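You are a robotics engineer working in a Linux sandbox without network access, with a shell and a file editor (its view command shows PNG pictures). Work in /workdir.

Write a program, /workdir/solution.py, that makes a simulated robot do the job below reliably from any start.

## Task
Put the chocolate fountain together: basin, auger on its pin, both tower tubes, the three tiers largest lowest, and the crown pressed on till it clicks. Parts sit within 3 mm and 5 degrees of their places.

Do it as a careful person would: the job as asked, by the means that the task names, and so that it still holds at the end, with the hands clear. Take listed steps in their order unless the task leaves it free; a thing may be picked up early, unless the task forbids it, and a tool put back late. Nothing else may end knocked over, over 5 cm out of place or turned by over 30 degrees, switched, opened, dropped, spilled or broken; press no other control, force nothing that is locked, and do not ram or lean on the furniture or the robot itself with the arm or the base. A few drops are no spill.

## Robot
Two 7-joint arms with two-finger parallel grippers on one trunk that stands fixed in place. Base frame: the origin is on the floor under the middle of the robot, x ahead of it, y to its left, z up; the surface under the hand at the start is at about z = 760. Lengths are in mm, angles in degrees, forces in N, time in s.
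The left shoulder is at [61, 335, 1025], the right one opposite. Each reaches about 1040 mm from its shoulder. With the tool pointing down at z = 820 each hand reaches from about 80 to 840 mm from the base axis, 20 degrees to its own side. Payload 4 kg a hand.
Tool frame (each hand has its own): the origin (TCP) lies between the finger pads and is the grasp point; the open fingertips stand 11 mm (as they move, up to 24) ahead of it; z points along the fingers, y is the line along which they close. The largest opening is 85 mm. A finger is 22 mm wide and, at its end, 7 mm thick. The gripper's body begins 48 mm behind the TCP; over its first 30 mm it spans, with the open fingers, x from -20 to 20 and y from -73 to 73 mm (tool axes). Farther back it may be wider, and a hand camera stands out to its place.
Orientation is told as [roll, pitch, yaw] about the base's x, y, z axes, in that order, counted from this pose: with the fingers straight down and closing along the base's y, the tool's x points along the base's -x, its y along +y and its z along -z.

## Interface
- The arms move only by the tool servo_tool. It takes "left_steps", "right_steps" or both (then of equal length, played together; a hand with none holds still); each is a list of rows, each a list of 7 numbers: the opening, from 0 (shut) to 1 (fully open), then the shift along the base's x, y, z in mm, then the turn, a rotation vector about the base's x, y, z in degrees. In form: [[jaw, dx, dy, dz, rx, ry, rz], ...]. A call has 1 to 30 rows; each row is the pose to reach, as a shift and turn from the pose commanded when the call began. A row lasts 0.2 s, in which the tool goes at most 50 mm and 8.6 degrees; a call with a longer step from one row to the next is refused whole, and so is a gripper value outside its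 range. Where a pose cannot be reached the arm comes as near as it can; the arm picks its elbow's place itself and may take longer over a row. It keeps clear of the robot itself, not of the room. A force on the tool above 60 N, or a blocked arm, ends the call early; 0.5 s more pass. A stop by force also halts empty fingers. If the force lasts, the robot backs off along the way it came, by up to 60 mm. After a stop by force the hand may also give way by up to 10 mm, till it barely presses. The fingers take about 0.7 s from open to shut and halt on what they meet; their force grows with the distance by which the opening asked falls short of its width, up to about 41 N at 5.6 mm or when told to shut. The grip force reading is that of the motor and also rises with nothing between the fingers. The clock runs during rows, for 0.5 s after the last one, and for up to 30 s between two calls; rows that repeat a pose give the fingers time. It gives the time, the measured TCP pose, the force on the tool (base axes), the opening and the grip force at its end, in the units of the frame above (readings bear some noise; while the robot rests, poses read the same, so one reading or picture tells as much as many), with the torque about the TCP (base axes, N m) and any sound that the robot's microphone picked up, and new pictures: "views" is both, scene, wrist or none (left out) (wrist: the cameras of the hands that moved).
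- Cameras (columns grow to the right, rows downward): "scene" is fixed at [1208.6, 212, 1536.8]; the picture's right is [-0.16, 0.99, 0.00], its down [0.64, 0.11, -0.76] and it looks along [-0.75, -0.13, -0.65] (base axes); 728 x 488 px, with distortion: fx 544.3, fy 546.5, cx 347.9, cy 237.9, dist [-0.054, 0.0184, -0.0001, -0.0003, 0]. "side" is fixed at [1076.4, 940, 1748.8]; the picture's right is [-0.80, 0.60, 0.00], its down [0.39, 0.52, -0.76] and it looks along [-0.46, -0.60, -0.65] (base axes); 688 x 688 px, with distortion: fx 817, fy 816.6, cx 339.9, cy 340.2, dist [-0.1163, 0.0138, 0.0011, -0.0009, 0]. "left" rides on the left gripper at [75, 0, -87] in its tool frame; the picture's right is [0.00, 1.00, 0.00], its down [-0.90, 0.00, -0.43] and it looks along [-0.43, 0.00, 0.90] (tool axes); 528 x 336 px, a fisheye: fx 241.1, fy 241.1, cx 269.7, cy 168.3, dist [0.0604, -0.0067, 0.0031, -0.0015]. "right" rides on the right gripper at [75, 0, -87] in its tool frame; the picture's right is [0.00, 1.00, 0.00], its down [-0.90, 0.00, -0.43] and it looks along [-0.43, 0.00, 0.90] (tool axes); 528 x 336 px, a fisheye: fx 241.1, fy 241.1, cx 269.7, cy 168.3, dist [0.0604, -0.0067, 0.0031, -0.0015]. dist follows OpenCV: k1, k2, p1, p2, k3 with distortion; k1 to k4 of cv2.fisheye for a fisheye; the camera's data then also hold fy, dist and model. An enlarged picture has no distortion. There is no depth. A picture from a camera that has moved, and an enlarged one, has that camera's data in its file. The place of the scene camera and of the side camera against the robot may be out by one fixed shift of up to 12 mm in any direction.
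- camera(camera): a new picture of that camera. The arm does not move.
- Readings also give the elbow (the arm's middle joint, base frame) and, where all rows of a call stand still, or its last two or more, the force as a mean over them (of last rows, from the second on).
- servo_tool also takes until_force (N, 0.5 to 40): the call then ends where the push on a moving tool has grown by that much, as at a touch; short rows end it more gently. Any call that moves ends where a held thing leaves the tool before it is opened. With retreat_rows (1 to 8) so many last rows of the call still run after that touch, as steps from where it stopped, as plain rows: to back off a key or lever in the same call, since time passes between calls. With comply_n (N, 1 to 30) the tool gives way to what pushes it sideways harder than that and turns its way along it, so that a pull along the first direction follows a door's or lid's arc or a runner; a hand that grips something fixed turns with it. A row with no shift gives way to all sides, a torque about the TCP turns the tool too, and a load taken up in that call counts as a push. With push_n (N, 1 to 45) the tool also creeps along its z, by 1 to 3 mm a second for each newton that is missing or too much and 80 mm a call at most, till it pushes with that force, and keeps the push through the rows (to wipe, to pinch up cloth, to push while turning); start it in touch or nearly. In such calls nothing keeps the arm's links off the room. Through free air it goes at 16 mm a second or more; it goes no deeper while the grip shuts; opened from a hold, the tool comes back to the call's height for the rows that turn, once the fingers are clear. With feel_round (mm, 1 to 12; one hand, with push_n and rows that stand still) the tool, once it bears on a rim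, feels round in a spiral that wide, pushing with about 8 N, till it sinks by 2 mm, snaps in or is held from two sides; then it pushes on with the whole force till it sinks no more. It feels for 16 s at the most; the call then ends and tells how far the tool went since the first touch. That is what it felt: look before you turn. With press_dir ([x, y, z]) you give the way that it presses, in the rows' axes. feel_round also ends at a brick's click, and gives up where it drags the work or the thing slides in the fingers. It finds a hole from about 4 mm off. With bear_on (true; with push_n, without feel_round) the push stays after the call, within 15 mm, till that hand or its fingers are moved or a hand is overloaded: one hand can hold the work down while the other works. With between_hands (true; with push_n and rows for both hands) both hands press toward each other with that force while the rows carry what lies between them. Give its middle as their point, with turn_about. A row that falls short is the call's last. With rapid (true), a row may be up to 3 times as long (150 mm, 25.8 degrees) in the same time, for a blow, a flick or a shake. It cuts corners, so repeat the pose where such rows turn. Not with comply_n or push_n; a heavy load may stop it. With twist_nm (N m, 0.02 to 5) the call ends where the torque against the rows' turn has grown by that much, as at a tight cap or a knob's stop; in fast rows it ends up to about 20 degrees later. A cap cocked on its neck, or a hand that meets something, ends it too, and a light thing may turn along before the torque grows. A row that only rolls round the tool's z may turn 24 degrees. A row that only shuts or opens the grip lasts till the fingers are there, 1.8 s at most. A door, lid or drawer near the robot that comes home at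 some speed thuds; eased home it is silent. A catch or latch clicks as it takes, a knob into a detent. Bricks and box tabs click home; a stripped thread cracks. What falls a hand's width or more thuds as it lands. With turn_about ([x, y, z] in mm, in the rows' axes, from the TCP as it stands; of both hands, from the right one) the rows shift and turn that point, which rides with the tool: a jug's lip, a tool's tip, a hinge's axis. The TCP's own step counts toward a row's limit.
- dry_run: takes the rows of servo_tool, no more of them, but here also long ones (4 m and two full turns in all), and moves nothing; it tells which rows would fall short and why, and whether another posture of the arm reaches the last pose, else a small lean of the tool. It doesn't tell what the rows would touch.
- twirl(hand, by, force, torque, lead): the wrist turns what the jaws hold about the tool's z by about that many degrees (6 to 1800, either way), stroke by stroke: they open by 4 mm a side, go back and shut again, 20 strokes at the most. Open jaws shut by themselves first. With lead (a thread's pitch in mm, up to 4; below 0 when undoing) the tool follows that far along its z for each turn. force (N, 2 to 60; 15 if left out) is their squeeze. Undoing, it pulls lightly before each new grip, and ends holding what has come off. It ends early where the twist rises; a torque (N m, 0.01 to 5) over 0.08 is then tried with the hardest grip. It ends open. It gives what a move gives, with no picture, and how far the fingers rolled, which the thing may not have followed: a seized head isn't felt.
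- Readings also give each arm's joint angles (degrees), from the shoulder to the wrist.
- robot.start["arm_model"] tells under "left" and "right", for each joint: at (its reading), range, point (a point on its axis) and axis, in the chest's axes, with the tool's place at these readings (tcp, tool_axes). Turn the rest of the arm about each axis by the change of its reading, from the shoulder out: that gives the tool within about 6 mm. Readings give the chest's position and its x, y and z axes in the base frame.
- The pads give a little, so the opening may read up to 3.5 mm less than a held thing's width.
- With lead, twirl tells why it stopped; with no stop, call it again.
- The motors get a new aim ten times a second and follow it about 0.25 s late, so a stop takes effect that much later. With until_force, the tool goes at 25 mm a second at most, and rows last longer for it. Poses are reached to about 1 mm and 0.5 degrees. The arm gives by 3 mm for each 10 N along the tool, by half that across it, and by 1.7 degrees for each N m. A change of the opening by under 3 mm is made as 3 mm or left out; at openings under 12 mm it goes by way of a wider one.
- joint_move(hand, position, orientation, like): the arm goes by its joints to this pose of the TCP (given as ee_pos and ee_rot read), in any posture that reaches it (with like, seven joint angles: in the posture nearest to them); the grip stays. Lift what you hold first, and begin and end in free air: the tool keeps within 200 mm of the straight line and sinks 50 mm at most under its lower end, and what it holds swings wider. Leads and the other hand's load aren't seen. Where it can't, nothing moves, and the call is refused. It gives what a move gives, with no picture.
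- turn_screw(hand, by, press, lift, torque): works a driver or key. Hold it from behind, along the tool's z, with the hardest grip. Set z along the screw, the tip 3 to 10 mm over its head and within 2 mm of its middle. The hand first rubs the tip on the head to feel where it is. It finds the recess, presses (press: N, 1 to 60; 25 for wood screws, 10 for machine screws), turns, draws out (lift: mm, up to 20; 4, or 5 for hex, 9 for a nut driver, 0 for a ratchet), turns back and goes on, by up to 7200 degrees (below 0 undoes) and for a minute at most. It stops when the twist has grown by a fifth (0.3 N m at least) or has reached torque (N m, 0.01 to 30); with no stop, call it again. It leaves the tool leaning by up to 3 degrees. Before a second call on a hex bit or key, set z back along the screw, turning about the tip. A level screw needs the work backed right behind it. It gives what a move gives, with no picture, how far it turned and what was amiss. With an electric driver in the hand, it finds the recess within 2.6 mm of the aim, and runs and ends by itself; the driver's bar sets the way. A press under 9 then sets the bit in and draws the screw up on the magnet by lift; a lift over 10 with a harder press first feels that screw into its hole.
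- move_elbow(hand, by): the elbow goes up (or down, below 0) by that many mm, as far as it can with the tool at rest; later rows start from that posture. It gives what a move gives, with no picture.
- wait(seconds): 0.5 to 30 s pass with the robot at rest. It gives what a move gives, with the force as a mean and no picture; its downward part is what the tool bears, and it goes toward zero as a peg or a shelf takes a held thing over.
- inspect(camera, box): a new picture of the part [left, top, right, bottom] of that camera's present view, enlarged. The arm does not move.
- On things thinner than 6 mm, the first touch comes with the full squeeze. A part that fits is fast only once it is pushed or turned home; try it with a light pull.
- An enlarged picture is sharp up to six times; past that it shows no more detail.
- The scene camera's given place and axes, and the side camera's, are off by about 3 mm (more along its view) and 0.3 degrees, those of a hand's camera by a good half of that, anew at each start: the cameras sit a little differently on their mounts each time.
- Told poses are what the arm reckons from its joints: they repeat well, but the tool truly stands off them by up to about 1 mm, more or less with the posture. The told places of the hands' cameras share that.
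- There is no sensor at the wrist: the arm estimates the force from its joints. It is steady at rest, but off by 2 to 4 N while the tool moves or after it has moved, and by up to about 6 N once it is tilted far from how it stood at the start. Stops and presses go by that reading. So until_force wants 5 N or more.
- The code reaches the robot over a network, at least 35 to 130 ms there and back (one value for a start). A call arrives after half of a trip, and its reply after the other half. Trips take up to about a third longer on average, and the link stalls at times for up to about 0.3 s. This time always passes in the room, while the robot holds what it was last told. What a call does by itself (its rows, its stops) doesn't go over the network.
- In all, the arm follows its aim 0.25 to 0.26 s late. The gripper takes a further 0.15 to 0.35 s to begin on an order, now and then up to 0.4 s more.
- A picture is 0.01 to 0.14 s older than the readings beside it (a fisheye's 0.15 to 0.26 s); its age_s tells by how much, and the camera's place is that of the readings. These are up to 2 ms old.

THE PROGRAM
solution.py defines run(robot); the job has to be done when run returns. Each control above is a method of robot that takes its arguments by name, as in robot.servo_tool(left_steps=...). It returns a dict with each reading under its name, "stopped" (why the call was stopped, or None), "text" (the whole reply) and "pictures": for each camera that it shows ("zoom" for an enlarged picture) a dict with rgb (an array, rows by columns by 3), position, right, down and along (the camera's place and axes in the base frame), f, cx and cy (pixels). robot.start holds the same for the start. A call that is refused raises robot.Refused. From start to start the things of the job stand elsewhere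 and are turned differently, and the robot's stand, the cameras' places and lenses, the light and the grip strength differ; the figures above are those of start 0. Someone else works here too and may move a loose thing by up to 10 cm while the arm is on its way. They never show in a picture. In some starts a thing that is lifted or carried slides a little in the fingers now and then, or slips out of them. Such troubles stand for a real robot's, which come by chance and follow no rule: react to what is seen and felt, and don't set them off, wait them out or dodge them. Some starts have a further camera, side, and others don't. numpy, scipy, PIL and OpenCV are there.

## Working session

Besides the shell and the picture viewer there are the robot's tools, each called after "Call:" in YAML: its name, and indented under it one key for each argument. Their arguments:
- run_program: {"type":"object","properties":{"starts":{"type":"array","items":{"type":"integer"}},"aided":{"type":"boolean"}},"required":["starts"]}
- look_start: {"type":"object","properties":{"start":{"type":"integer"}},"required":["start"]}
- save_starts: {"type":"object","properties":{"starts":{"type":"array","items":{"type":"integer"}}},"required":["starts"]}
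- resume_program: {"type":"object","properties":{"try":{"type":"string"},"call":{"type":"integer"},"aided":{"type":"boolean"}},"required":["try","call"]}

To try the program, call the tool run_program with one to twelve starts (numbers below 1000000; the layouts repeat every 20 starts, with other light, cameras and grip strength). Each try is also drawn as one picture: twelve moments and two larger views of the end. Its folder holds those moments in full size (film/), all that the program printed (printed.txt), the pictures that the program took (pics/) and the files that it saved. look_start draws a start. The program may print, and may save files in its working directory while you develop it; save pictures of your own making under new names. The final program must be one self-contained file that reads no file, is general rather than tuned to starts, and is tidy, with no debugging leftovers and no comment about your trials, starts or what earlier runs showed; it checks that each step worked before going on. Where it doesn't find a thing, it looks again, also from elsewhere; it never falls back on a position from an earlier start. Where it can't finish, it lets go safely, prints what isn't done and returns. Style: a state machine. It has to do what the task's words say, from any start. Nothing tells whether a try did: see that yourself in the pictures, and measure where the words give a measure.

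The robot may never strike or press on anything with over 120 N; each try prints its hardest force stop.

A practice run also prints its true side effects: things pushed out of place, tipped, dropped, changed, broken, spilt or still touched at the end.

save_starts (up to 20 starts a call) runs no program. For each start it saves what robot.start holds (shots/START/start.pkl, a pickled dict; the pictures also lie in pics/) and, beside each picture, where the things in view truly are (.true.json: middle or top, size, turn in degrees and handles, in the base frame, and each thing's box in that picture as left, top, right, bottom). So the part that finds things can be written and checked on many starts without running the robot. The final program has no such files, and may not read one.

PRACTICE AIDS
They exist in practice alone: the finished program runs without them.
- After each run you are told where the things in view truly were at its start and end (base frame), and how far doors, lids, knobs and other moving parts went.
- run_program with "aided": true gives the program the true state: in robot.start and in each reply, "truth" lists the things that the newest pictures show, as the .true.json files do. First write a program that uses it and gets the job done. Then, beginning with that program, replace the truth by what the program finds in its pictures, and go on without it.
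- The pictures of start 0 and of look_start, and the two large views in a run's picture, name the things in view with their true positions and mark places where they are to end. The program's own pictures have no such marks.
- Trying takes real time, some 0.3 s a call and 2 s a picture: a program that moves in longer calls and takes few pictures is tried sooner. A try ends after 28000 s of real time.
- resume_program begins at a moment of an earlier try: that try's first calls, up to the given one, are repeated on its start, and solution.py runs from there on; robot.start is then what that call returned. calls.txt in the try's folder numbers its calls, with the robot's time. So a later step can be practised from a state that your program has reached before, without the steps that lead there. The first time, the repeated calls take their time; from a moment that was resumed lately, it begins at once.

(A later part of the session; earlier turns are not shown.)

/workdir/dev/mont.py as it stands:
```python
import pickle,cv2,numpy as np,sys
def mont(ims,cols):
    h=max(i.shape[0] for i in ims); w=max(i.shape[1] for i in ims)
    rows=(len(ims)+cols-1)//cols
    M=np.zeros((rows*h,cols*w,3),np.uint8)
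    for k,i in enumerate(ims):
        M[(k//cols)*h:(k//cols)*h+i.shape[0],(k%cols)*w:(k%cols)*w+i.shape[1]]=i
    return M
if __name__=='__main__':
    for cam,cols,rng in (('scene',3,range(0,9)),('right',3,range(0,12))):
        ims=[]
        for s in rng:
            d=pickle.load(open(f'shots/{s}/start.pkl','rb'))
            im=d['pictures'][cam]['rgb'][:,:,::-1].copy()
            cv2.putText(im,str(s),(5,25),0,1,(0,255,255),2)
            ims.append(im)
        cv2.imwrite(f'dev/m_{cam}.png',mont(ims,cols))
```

View /workdir/dev/m_scene.png

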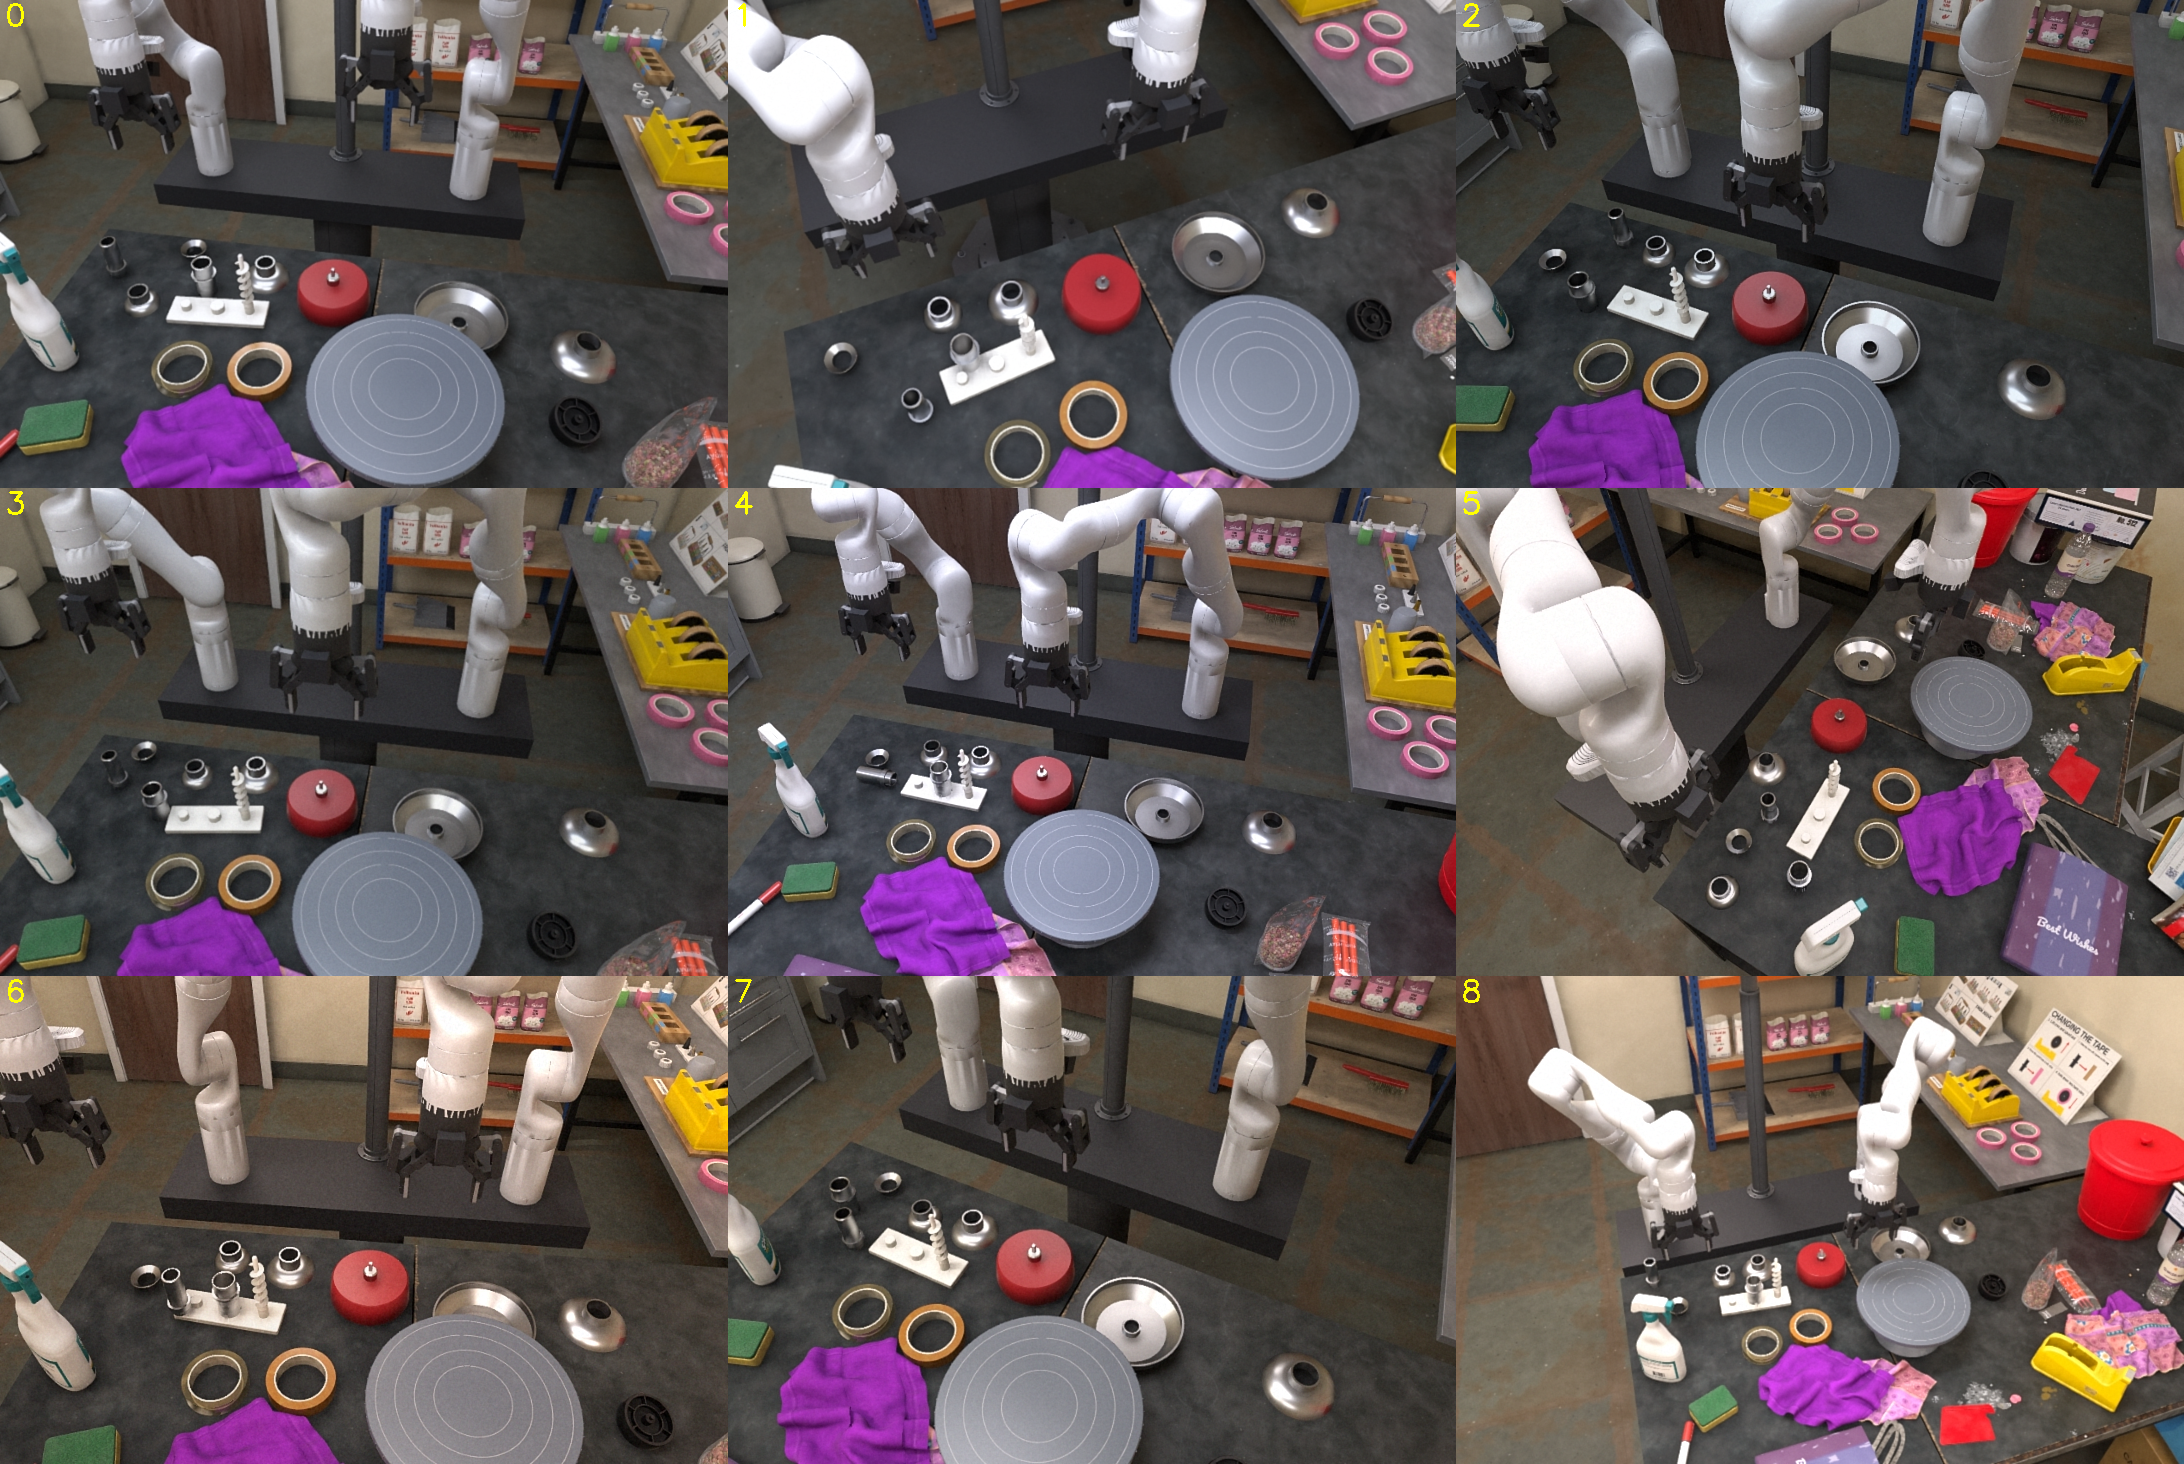

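View /workdir/dev/m_right.png

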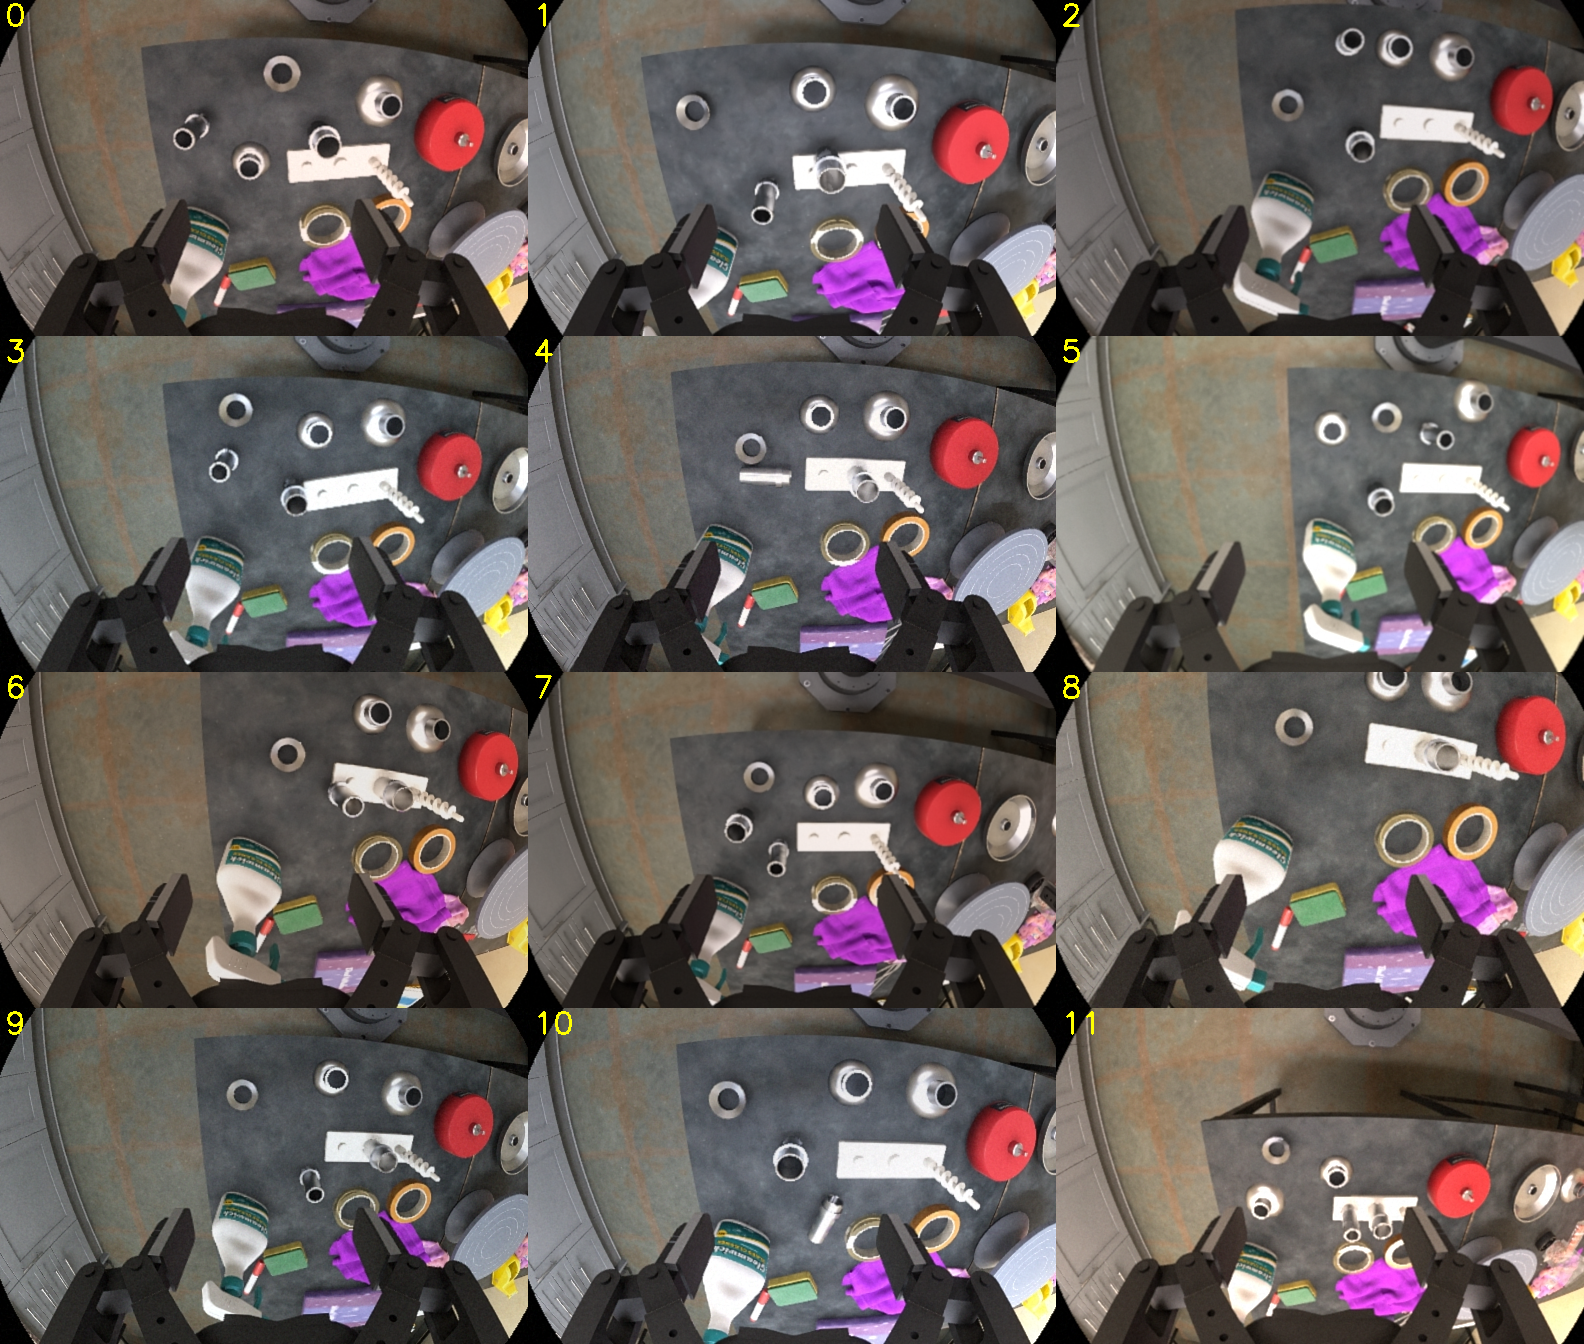

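```bash
cd /workdir; cat > dev/lib0.py <<'E'
import numpy as np, cv2, pickle, json
from scipy.spatial.transform import Rotation as Rot
R0=np.diag([-1.,1.,-1.])
def rot_of(rpy): return Rot.from_euler('xyz',rpy,degrees=True).as_matrix()@R0
class Arm:
    def __init__(s,robot,h):
        s.r=robot; s.h=h
        s.p=np.array(robot.start[h+'_ee_pos'],float); s.R=rot_of(robot.start[h+'_ee_rot']); s.jaw=min(1,robot.start[h+'_grip_width']/85)
        s.last=robot.start
    def rows(s,p,R,jaw,step=45,ang=8):
        d=np.asarray(p,float)-s.p; rv=Rot.from_matrix(R@s.R.T).as_rotvec(degrees=True)
        n=int(max(1,np.ceil(np.linalg.norm(d)/step),np.ceil(np.linalg.norm(rv)/ang)))
        return [[jaw,*(d*k/n),*(rv*k/n)] for k in range(1,n+1)]
    def go(s,p=None,R=None,jaw=None,step=45,ang=8,hold=0,**kw):
        p=s.p if p is None else np.asarray(p,float); R=s.R if R is None else R; jaw=s.jaw if jaw is None else jaw
        rows=s.rows(p,R,jaw,step,ang)
        if len(rows)+hold>30:
            mid=(s.p+p)/2; Rm=Rot.from_rotvec(Rot.from_matrix(R@s.R.T).as_rotvec()/2).as_matrix()@s.R
            o=s.go(mid,Rm,jaw,step,ang,0,**kw)
            if o['stopped']: return o
            return s.go(p,R,jaw,step,ang,hold,**kw)
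        rows+=[rows[-1]]*hold
        rows=[[float(x) for x in r] for r in rows]
        o=s.r.servo_tool(**{s.h+'_steps':rows},**kw)
        s.last=o; s.jaw=jaw
        if o['stopped']:
            s.p=np.array(o[s.h+'_ee_pos']); s.R=rot_of(o[s.h+'_ee_rot'])
        else: s.p=p; s.R=R
        return o
def project(c,P):
    P=np.atleast_2d(P)-c['position']
    X=np.stack([P@c['right'],P@c['down'],P@c['along']],-1)
    fy=c.get('fy',c['f'])
    if c.get('model')=='fisheye':
        r=np.hypot(X[:,0],X[:,1])+1e-9; t=np.arctan2(r,X[:,2]); k=c['dist']
        td=t*(1+k[0]*t**2+k[1]*t**4+k[2]*t**6+k[3]*t**8)
        x,y=X[:,0]*td/r,X[:,1]*td/r
    else:
        x,y=X[:,0]/X[:,2],X[:,1]/X[:,2]
        if c.get('dist') is not None:
            k=c['dist']; r2=x*x+y*y; g=1+k[0]*r2+k[1]*r2**2+k[4]*r2**3
            x,y=x*g+2*k[2]*x*y+k[3]*(r2+2*x*x),y*g+k[2]*(r2+2*y*y)+2*k[3]*x*y
    return np.stack([c['f']*x+c['cx'],fy*y+c['cy']],-1)
E
cat dev/lib0.py > solution.py; cat >> solution.py <<'E'
def run(robot):
    T={t['name']:t for t in robot.start['truth']}
    print(T.keys())
    A={h:Arm(robot,h) for h in ('left','right')}
    out={}
    A['left'].go([400,400,1100])
    for n in ['narrow tower tube','small fountain tier','fountain crown','wide tower tube','medium fountain tier','auger','chocolate fountain base','fountain basin','large fountain tier']:
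        t=T[n]; c=np.array(t['centre']); h='right' if c[1]<200 else 'left'; a=A[h]
        if n=='fountain basin': A['right'].go([400,-300,1100])
        for k,(dx,z) in enumerate([(40,max(900,t['foot_top_z'][1]+60)),(-90,max(890,t['foot_top_z'][1]+30))]):
            a.go([a.p[0],a.p[1],980]); a.go([c[0]+dx,c[1],980]); o=a.go([c[0]+dx,c[1],z],views='wrist')
            p=o['pictures'][h]
            uv=project(p,c)[0]; d=np.linalg.norm(c-p['position']); w=max(t['size'])*0.8*241/d
            box=[int(max(0,uv[0]-w)),int(max(0,uv[1]-w)),int(min(527,uv[0]+w)),int(min(335,uv[1]+w))]
            z=robot.inspect(camera=h,box=box)
            if k==0 and n=='narrow tower tube': print(o['text']); print(z['text']); print({a:b for a,b in z['pictures']['zoom'].items() if a!='rgb'},z['pictures']['zoom']['rgb'].shape)
            out[n,k]=(p,z['pictures']['zoom'])
    pickle.dump((T,out),open('explore.pkl','wb'))
E
```

```text
(no output)
```

Call:
run_program:
  starts: [0]
  aided: true

```text
start 0: the program ran to its end; ended at 82 s after 74 calls; force stops 0; side effects: none; picture: runs/002_start0/film.png
truly, at the start (base frame, mm): fountain basin middle [534.0, 308.0, 778.0], turned -83.0 degrees; auger middle [568.0, -77.0, 842.0], turned -85.0 degrees; wide tower tube middle [520.0, -178.0, 798.0], turned -122.0 degrees; large fountain tier middle [565.0, 526.0, 779.0], turned -62.0 degrees; narrow tower tube middle [503.0, -376.0, 804.0], turned 84.0 degrees; medium fountain tier middle [463.0, -74.0, 780.0], turned -86.0 degrees; small fountain tier middle [572.0, -293.0, 777.0], turned -89.0 degrees; fountain crown middle [425.0, -242.0, 771.0], turned -155.0 degrees; spray bottle trigger middle [728.0, -358.0, 985.0], turned to -0.0 degrees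 (shut 0.0, open 20.0); drying stand middle [573.0, -136.0, 773.0], turned -85.0 degrees; spray bottle middle [710.0, -390.0, 895.0], turned -120.0 degrees; chocolate fountain base middle [505.0, 70.0, 802.0], turned -90.0 degrees; clear tape roll middle [710.0, -150.0, 772.0], turned 110.0 degrees; turntable plate middle [762.0, 220.0, 871.0], turned to -0.0 degrees (shut 0.0, open 360.0); brown tape roll middle [695.0, -20.0, 772.0], turned 110.0 degrees
truly, at the end (base frame, mm): fountain basin middle [534.0, 308.0, 778.0], turned -83.0 degrees; auger middle [568.0, -77.0, 842.0], turned -85.0 degrees; wide tower tube middle [520.0, -178.0, 798.0], turned -122.0 degrees; large fountain tier middle [565.0, 526.0, 779.0], turned -62.0 degrees; narrow tower tube middle [503.0, -376.0, 804.0], turned 84.0 degrees; medium fountain tier middle [463.0, -74.0, 780.0], turned -86.0 degrees; small fountain tier middle [572.0, -293.0, 777.0], turned -89.0 degrees; fountain crown middle [425.0, -242.0, 771.0], turned -155.0 degrees; tape hub middle [715.0, 485.0, 781.0], turned 120.0 degrees; sprinkles pouch middle [773.0, 587.0, 835.0], turned 128.0 degrees; spray bottle trigger middle [728.0, -358.0, 985.0], turned to -0.0 degrees (shut 0.0, open 20.0); birthday candle pack middle [767.0, 709.0, 769.0], turned 90.0 degrees; spray bottle middle [710.0, -390.0, 895.0], turned -120.0 degrees; drying stand middle [573.0, -136.0, 773.0], turned -85.0 degrees; turntable plate middle [762.0, 220.0, 871.0], turned to -0.0 degrees (shut 0.0, open 360.0); cake turntable middle [762.0, 220.0, 807.0], turned 90.0 degrees
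truly, parts that move: spray bottle trigger turns from 0 (shut) to 20 (open) degrees: -0 at the start, -0 to -0 on the way, -0 at the end; turntable plate turns from 0 (shut) to 360 (open) degrees: -0 at the start, -0 to -0 on the way, -0 at the end
dict_keys(['fountain basin', 'auger', 'wide tower tube', 'large fountain tier', 'narrow tower tube', 'medium fountain tier', 'small fountain tier', 'fountain crown', 'spray bottle trigger', 'drying stand', 'spray bottle', 'chocolate fountain base', 'clear tape roll', 'turntable plate', 'brown tape roll'])
time: 7.3
left_ee_pos: [399.8, 400.0, 1100.1]
left_ee_rot: [0.1, 0.1, 0.1]
left_force: [1.0, -1.0, 0.8]
left_wrist_torque: [0.03, 0.06, 0.19]
left_grip_width: 85.1
left_finger_force: 0.0
left_joint angles: [-69.1, 15.3, -73.2, 90.1, 14.7, 85.7, 175.2]
left_elbow: [88.3, 431.9, 1432.1]
right_ee_pos: [543.6, -376.8, 908.5]
right_ee_rot: [0.1, -0.1, 0.1]
right_force: [1.0, -1.3, 0.8]
right_wrist_torque: [0.12, 0.22, 0.03]
right_grip_width: 85.1
right_finger_force: 0.0
right_joint angles: [-41.2, 49.3, -67.1, 89.2, 46.8, 73.2, 147.3]
right_elbow: [291.1, -545.2, 1303.9]
right joints allow a turn about the tool's z of: [360.0, -40.0]
chest position: [-0.1, 0.0, 1024.7]
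chest axes: [[1.0, 0.0, 0.0], [0.0, 1.0, 0.0], [0.0, 0.0, 1.0]]
2.59 times; it has an f, cx and cy of its own
{'position': array([ 467.1, -376.4,  995.7]), 'right': array([-0.0016,  1.    ,  0.0013]), 'down': array([9.021e-01, 9.000e-04, 4.316e-01]), 'along': array([ 0.4316,  0.0019, -0.9021]), 'f': 625.2, 'cx': 266.1, 'cy': 460.1, 'age_s': 0.237} (528, 528, 3)
```

Call:
look_start:
  start: 4

```text
time: 0.0
left_ee_pos: [539.5, 66.5, 1096.8]
left_ee_rot: [0.0, -0.1, 0.0]
left_force: [0.0, 0.0, 0.0]
left_wrist_torque: [0.0, 0.0, 0.0]
left_grip_width: 85.1
left_finger_force: 0.1
left_joint angles: [20.9, 35.1, -18.2, 49.8, 10.5, 96.3, 145.3]
left_elbow: [286.2, 250.0, 1370.1]
right_ee_pos: [455.3, -296.9, 1089.2]
right_ee_rot: [0.0, 0.0, 0.1]
right_force: [0.0, 0.0, 0.0]
right_wrist_torque: [0.0, 0.0, 0.0]
right_grip_width: 85.1
right_finger_force: 0.1
right_joint angles: [-44.3, 30.5, -81.3, 83.9, 30.1, 90.8, 144.9]
right_elbow: [202.0, -483.0, 1391.0]
chest position: [-0.0, 0.1, 1024.8]
chest axes: [[1.0, 0.0004, 0.0], [-0.0004, 1.0, 0.0], [0.0, 0.0, 1.0]]
pictures: runs/003_start4/pics/000_scene.png, runs/003_start4/pics/000_right.png, runs/003_start4/pics/000_left.png, runs/003_start4/pics/000_side.png
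```

```bash
cd /workdir; ls runs/002_start0 runs/002_start0/pics | head -70; cat > dev/ex1.py <<'E'
import pickle,cv2,sys
sys.path.insert(0,'dev')
from mont import mont
T,out=pickle.load(open('runs/002_start0/explore.pkl','rb'))
ks=list(out)
ims=[out[k][1]['rgb'][:,:,::-1] for k in ks]
print([i.shape for i in ims])
cv2.imwrite('dev/e1.png',mont(ims[:6],3));cv2.imwrite('dev/e2.png',mont(ims[6:12],3));cv2.imwrite('dev/e3.png',mont(ims[12:],3))
E
python3 dev/ex1.py
```

```text
runs/002_start0:
calls.txt
explore.pkl
film
film.png
pics
printed.txt
solution.py

runs/002_start0/pics:
000_left.json
000_left.png
000_right.json
000_right.png
000_scene.json
000_scene.png
000_side.json
000_side.png
005_right.json
005_right.png
006_zoom.json
006_zoom.png
010_right.json
010_right.png
011_zoom.json
011_zoom.png
014_right.json
014_right.png
016_zoom.json
016_zoom.png
019_right.json
019_right.png
021_zoom.json
021_zoom.png
024_right.json
024_right.png
025_zoom.json
025_zoom.png
029_right.json
029_right.png
030_zoom.json
030_zoom.png
033_right.json
033_right.png
035_zoom.json
035_zoom.png
038_right.json
038_right.png
039_zoom.json
039_zoom.png
043_right.json
043_right.png
044_zoom.json
044_zoom.png
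047_right.json
047_right.png
049_zoom.json
049_zoom.png
052_right.json
052_right.png
053_zoom.json
053_zoom.png
057_right.json
057_right.png
058_zoom.json
058_zoom.png
061_right.json
061_right.png
063_zoom.json
063_zoom.png
[(528, 528, 3), (528, 528, 3), (528, 528, 3), (528, 528, 3), (528, 528, 3), (528, 528, 3), (528, 528, 3), (528, 528, 3), (528, 528, 3), (528, 528, 3), (528, 528, 3), (528, 528, 3), (528, 528, 3), (528, 528, 3), (528, 528, 3), (528, 528, 3), (528, 528, 3), (528, 528, 3)]
```

View /workdir/dev/e1.png

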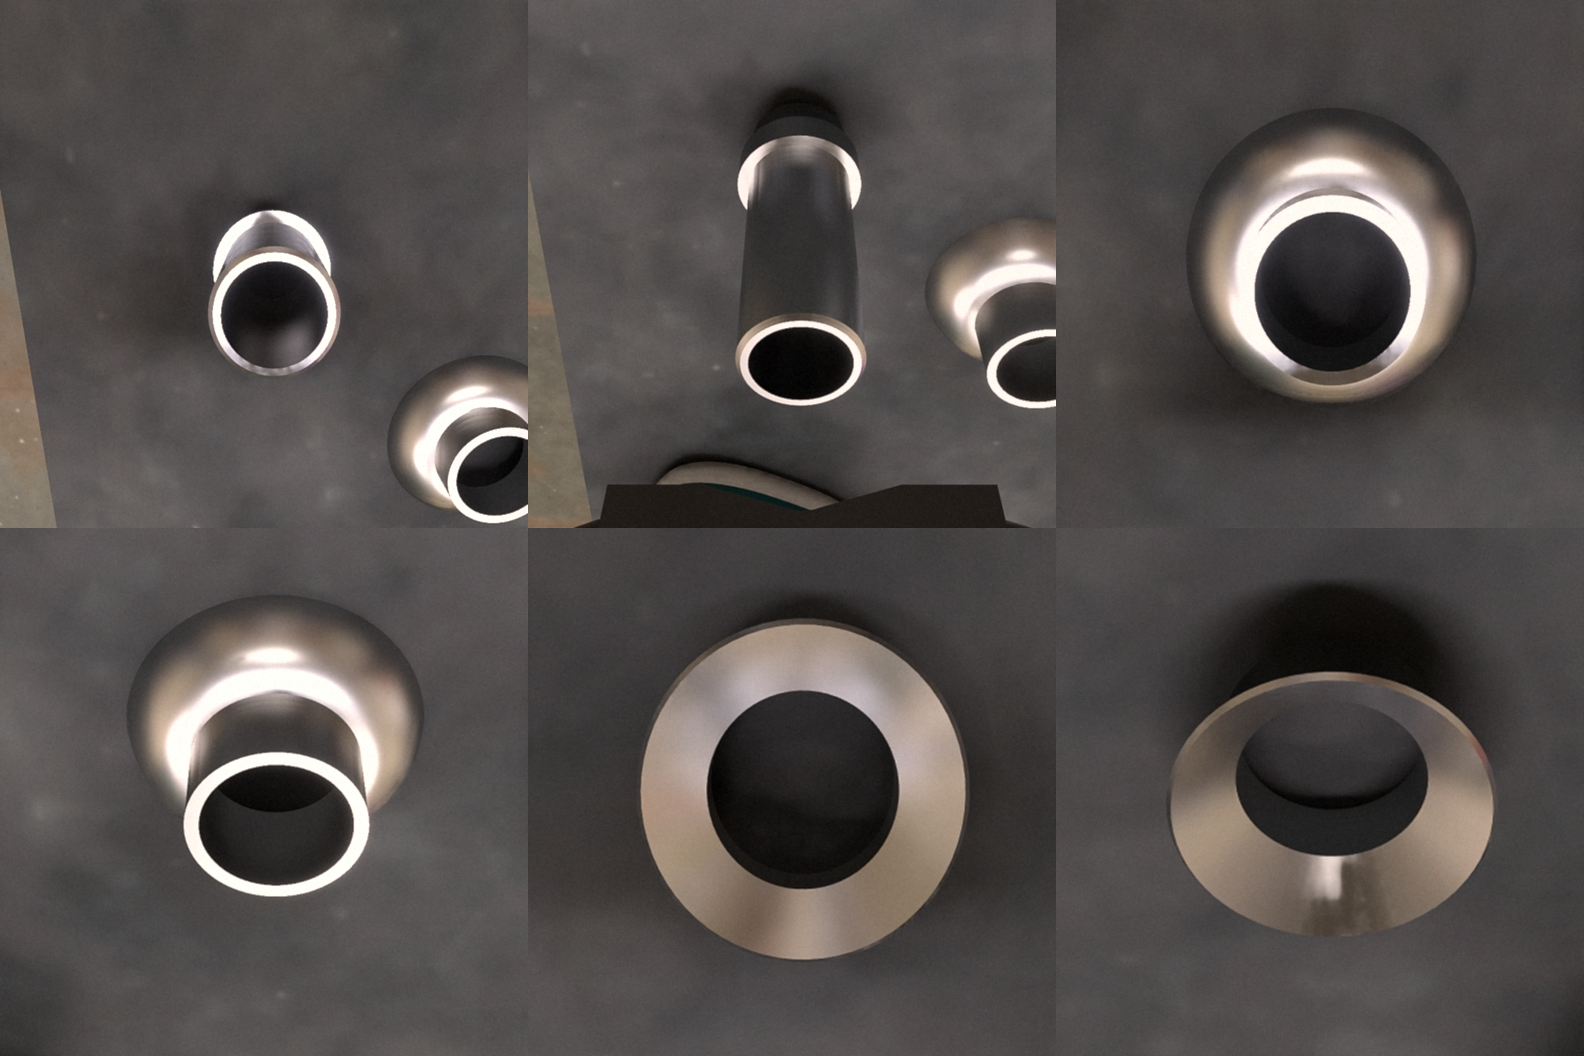

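View /workdir/dev/e2.png

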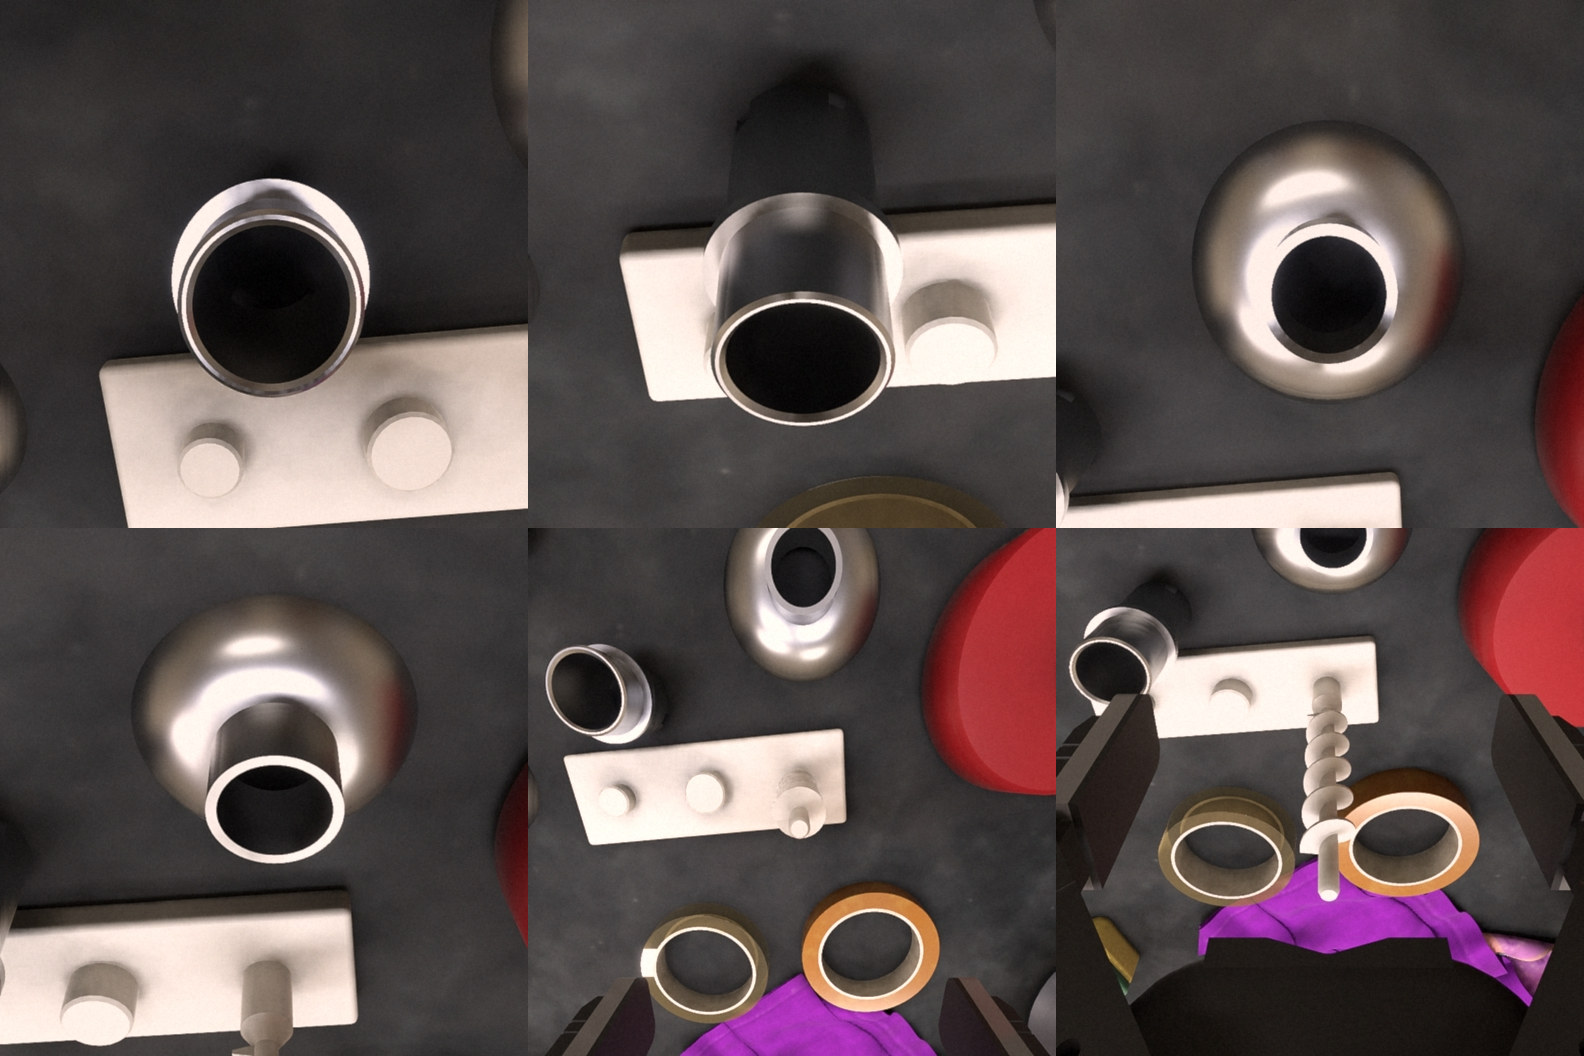

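View /workdir/dev/e3.png

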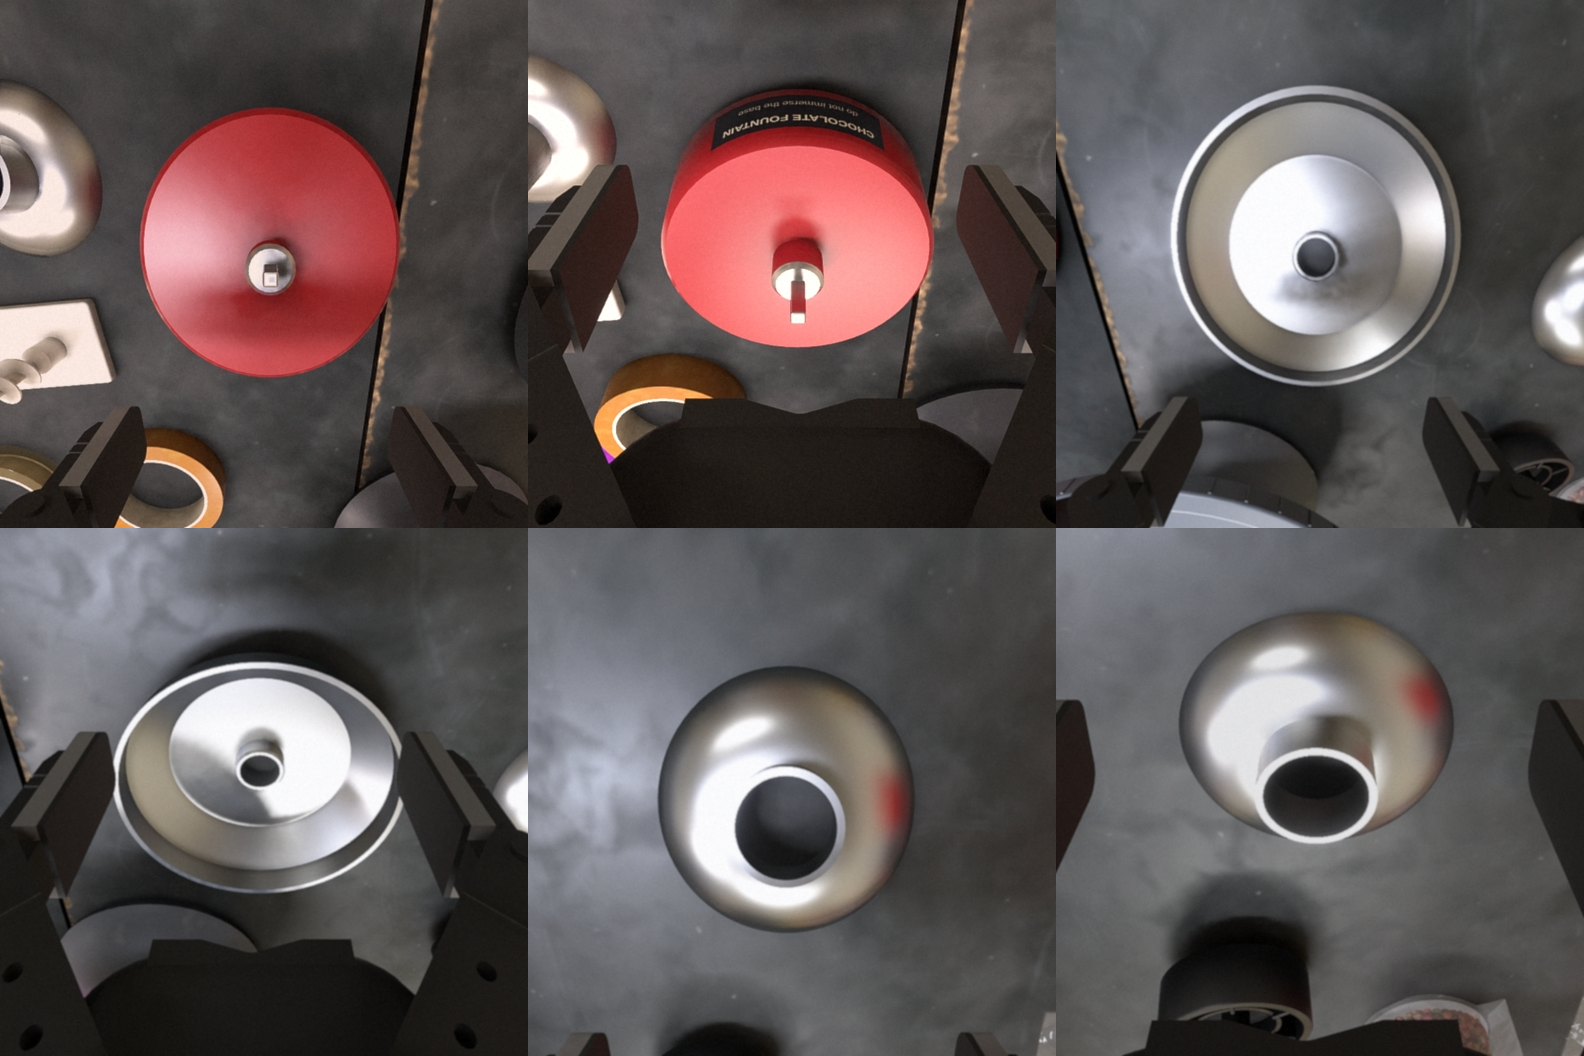

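View /workdir/runs/002_start0/film.png

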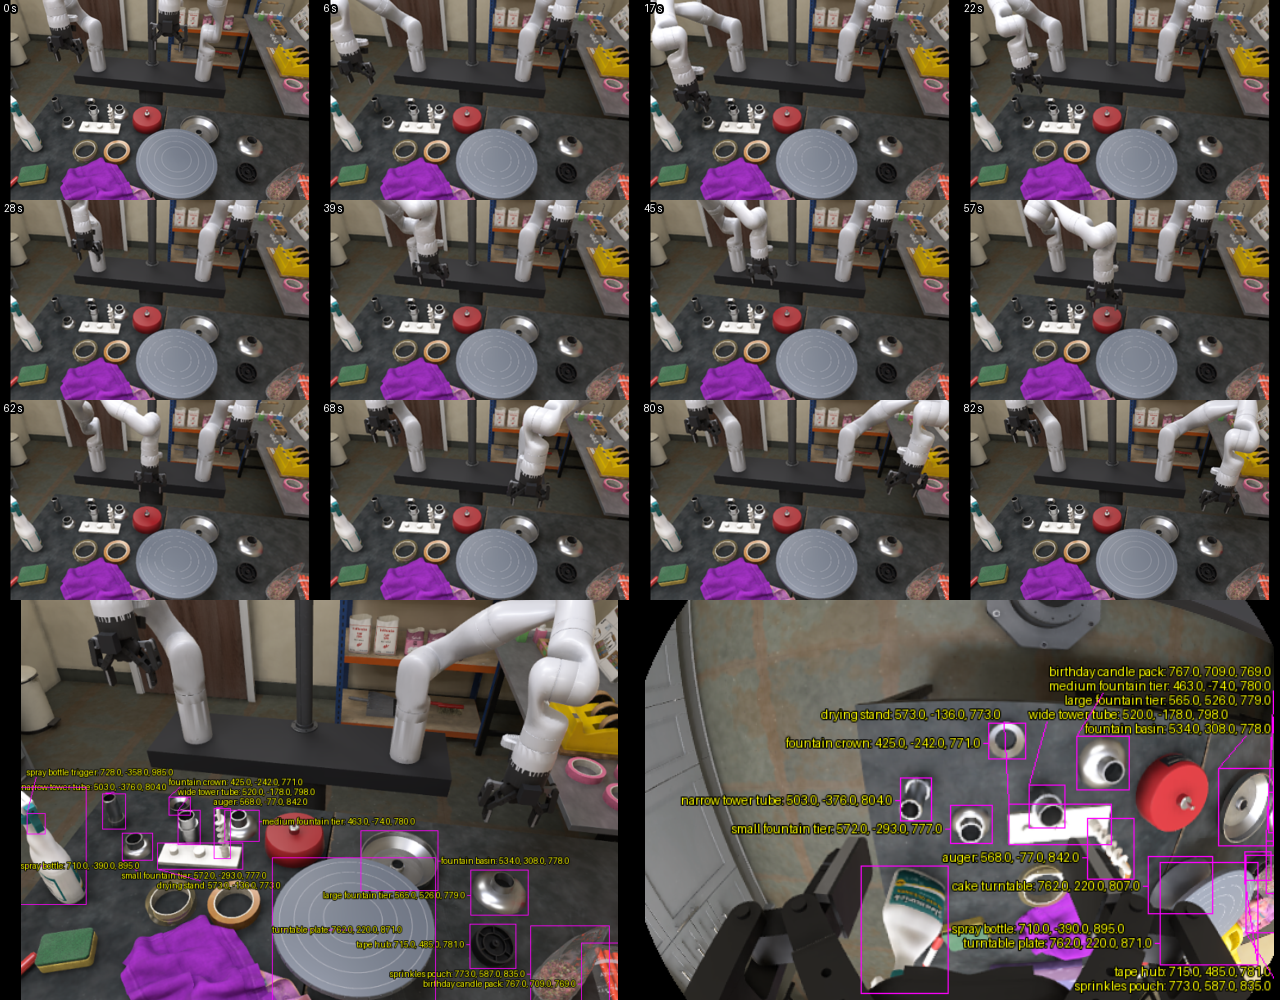

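```bash
cd /workdir; cat dev/lib0.py > solution.py; cat >> solution.py <<'E'
def zoom(robot,h,p,c,half):
    uv=project(p,c)[0]; d=np.linalg.norm(c-p['position']); w=half*p['f']/d
    H,W=p['rgb'].shape[:2]
    box=[int(max(0,uv[0]-w)),int(max(0,uv[1]-w)),int(min(W-1,uv[0]+w)),int(min(H-1,uv[1]+w))]
    return robot.inspect(camera=h,box=box)['pictures']['zoom']
def run(robot):
    T={t['name']:t for t in robot.start['truth']}
    A={h:Arm(robot,h) for h in ('left','right')}
    out={}
    L=A['left']; a=A['right']
    L.go([400,400,1150])
    for n,dz,op in [('auger',10,.5),('narrow tower tube',10,.8),('small fountain tier',4,.8),('fountain crown',4,1),('wide tower tube',10,.8),('medium fountain tier',5,.8)]:
        t=T[n]; c=np.array(t['centre']); top=t['foot_top_z'][1]
        a.go([a.p[0],a.p[1],1000]); a.go([c[0],c[1],1000],jaw=op); a.go([c[0],c[1],top+30]); a.go([c[0],c[1],top-dz],step=15)
        o=a.go(jaw=0,hold=3); print(n,o['right_grip_width'],o['right_finger_force'],o['right_force'],o['right_ee_pos'])
        o=a.go([c[0],c[1],top+30],step=10);print(o['right_force'],o['right_grip_width'])
        o=a.go([c[0],c[1],1050],views='wrist'); print(o['right_force'],o['right_grip_width'])
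        out[n,'own']=(o['pictures']['right'],zoom(robot,'right',o['pictures']['right'],a.p+[0,0,-20],60),a.p.copy(),a.R.copy())
        Rs=Rot.from_euler('x',90,degrees=True).as_matrix()@R0
        a.go([450,-60,1050]); o=a.go(R=Rs)
        hgt=t['size'][2]
        mid=a.p+a.R[:,2]*(hgt/2-dz)
        L.go([mid[0]+0,300,1150]); o=L.go([mid[0]+0,mid[1]+10,1170],views='wrist')
        out[n,'side']=(o['pictures']['left'],zoom(robot,'left',o['pictures']['left'],mid,max(t['size'])*.65),np.array(o['right_ee_pos']),rot_of(o['right_ee_rot']))
        L.go([mid[0],300,1170])
        foot=a.p+a.R[:,2]*(hgt-dz)
        Rl=Rot.from_euler('x',-90,degrees=True).as_matrix()@R0
        L.go([mid[0]+55,300,1050],Rl); o=L.go([foot[0]+55,foot[1]+40,1050],views='wrist')
        out[n,'foot']=(o['pictures']['left'],zoom(robot,'left',o['pictures']['left'],foot,t['size'][0]*.75),np.array(o['right_ee_pos']),rot_of(o['right_ee_rot']))
        L.go([mid[0]+55,300,1050]); L.go([400,350,1150],R0)
        a.go(R=R0); a.go([c[0],c[1],1050]); a.go([c[0],c[1],top+20]); o=a.go([c[0],c[1],top-dz],step=5,until_force=8); print(o['stopped'],o['right_ee_pos'])
        a.go(jaw=op,hold=2)
        pickle.dump((T,out),open('explore.pkl','wb'))
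E
```

```text
(no output)
```

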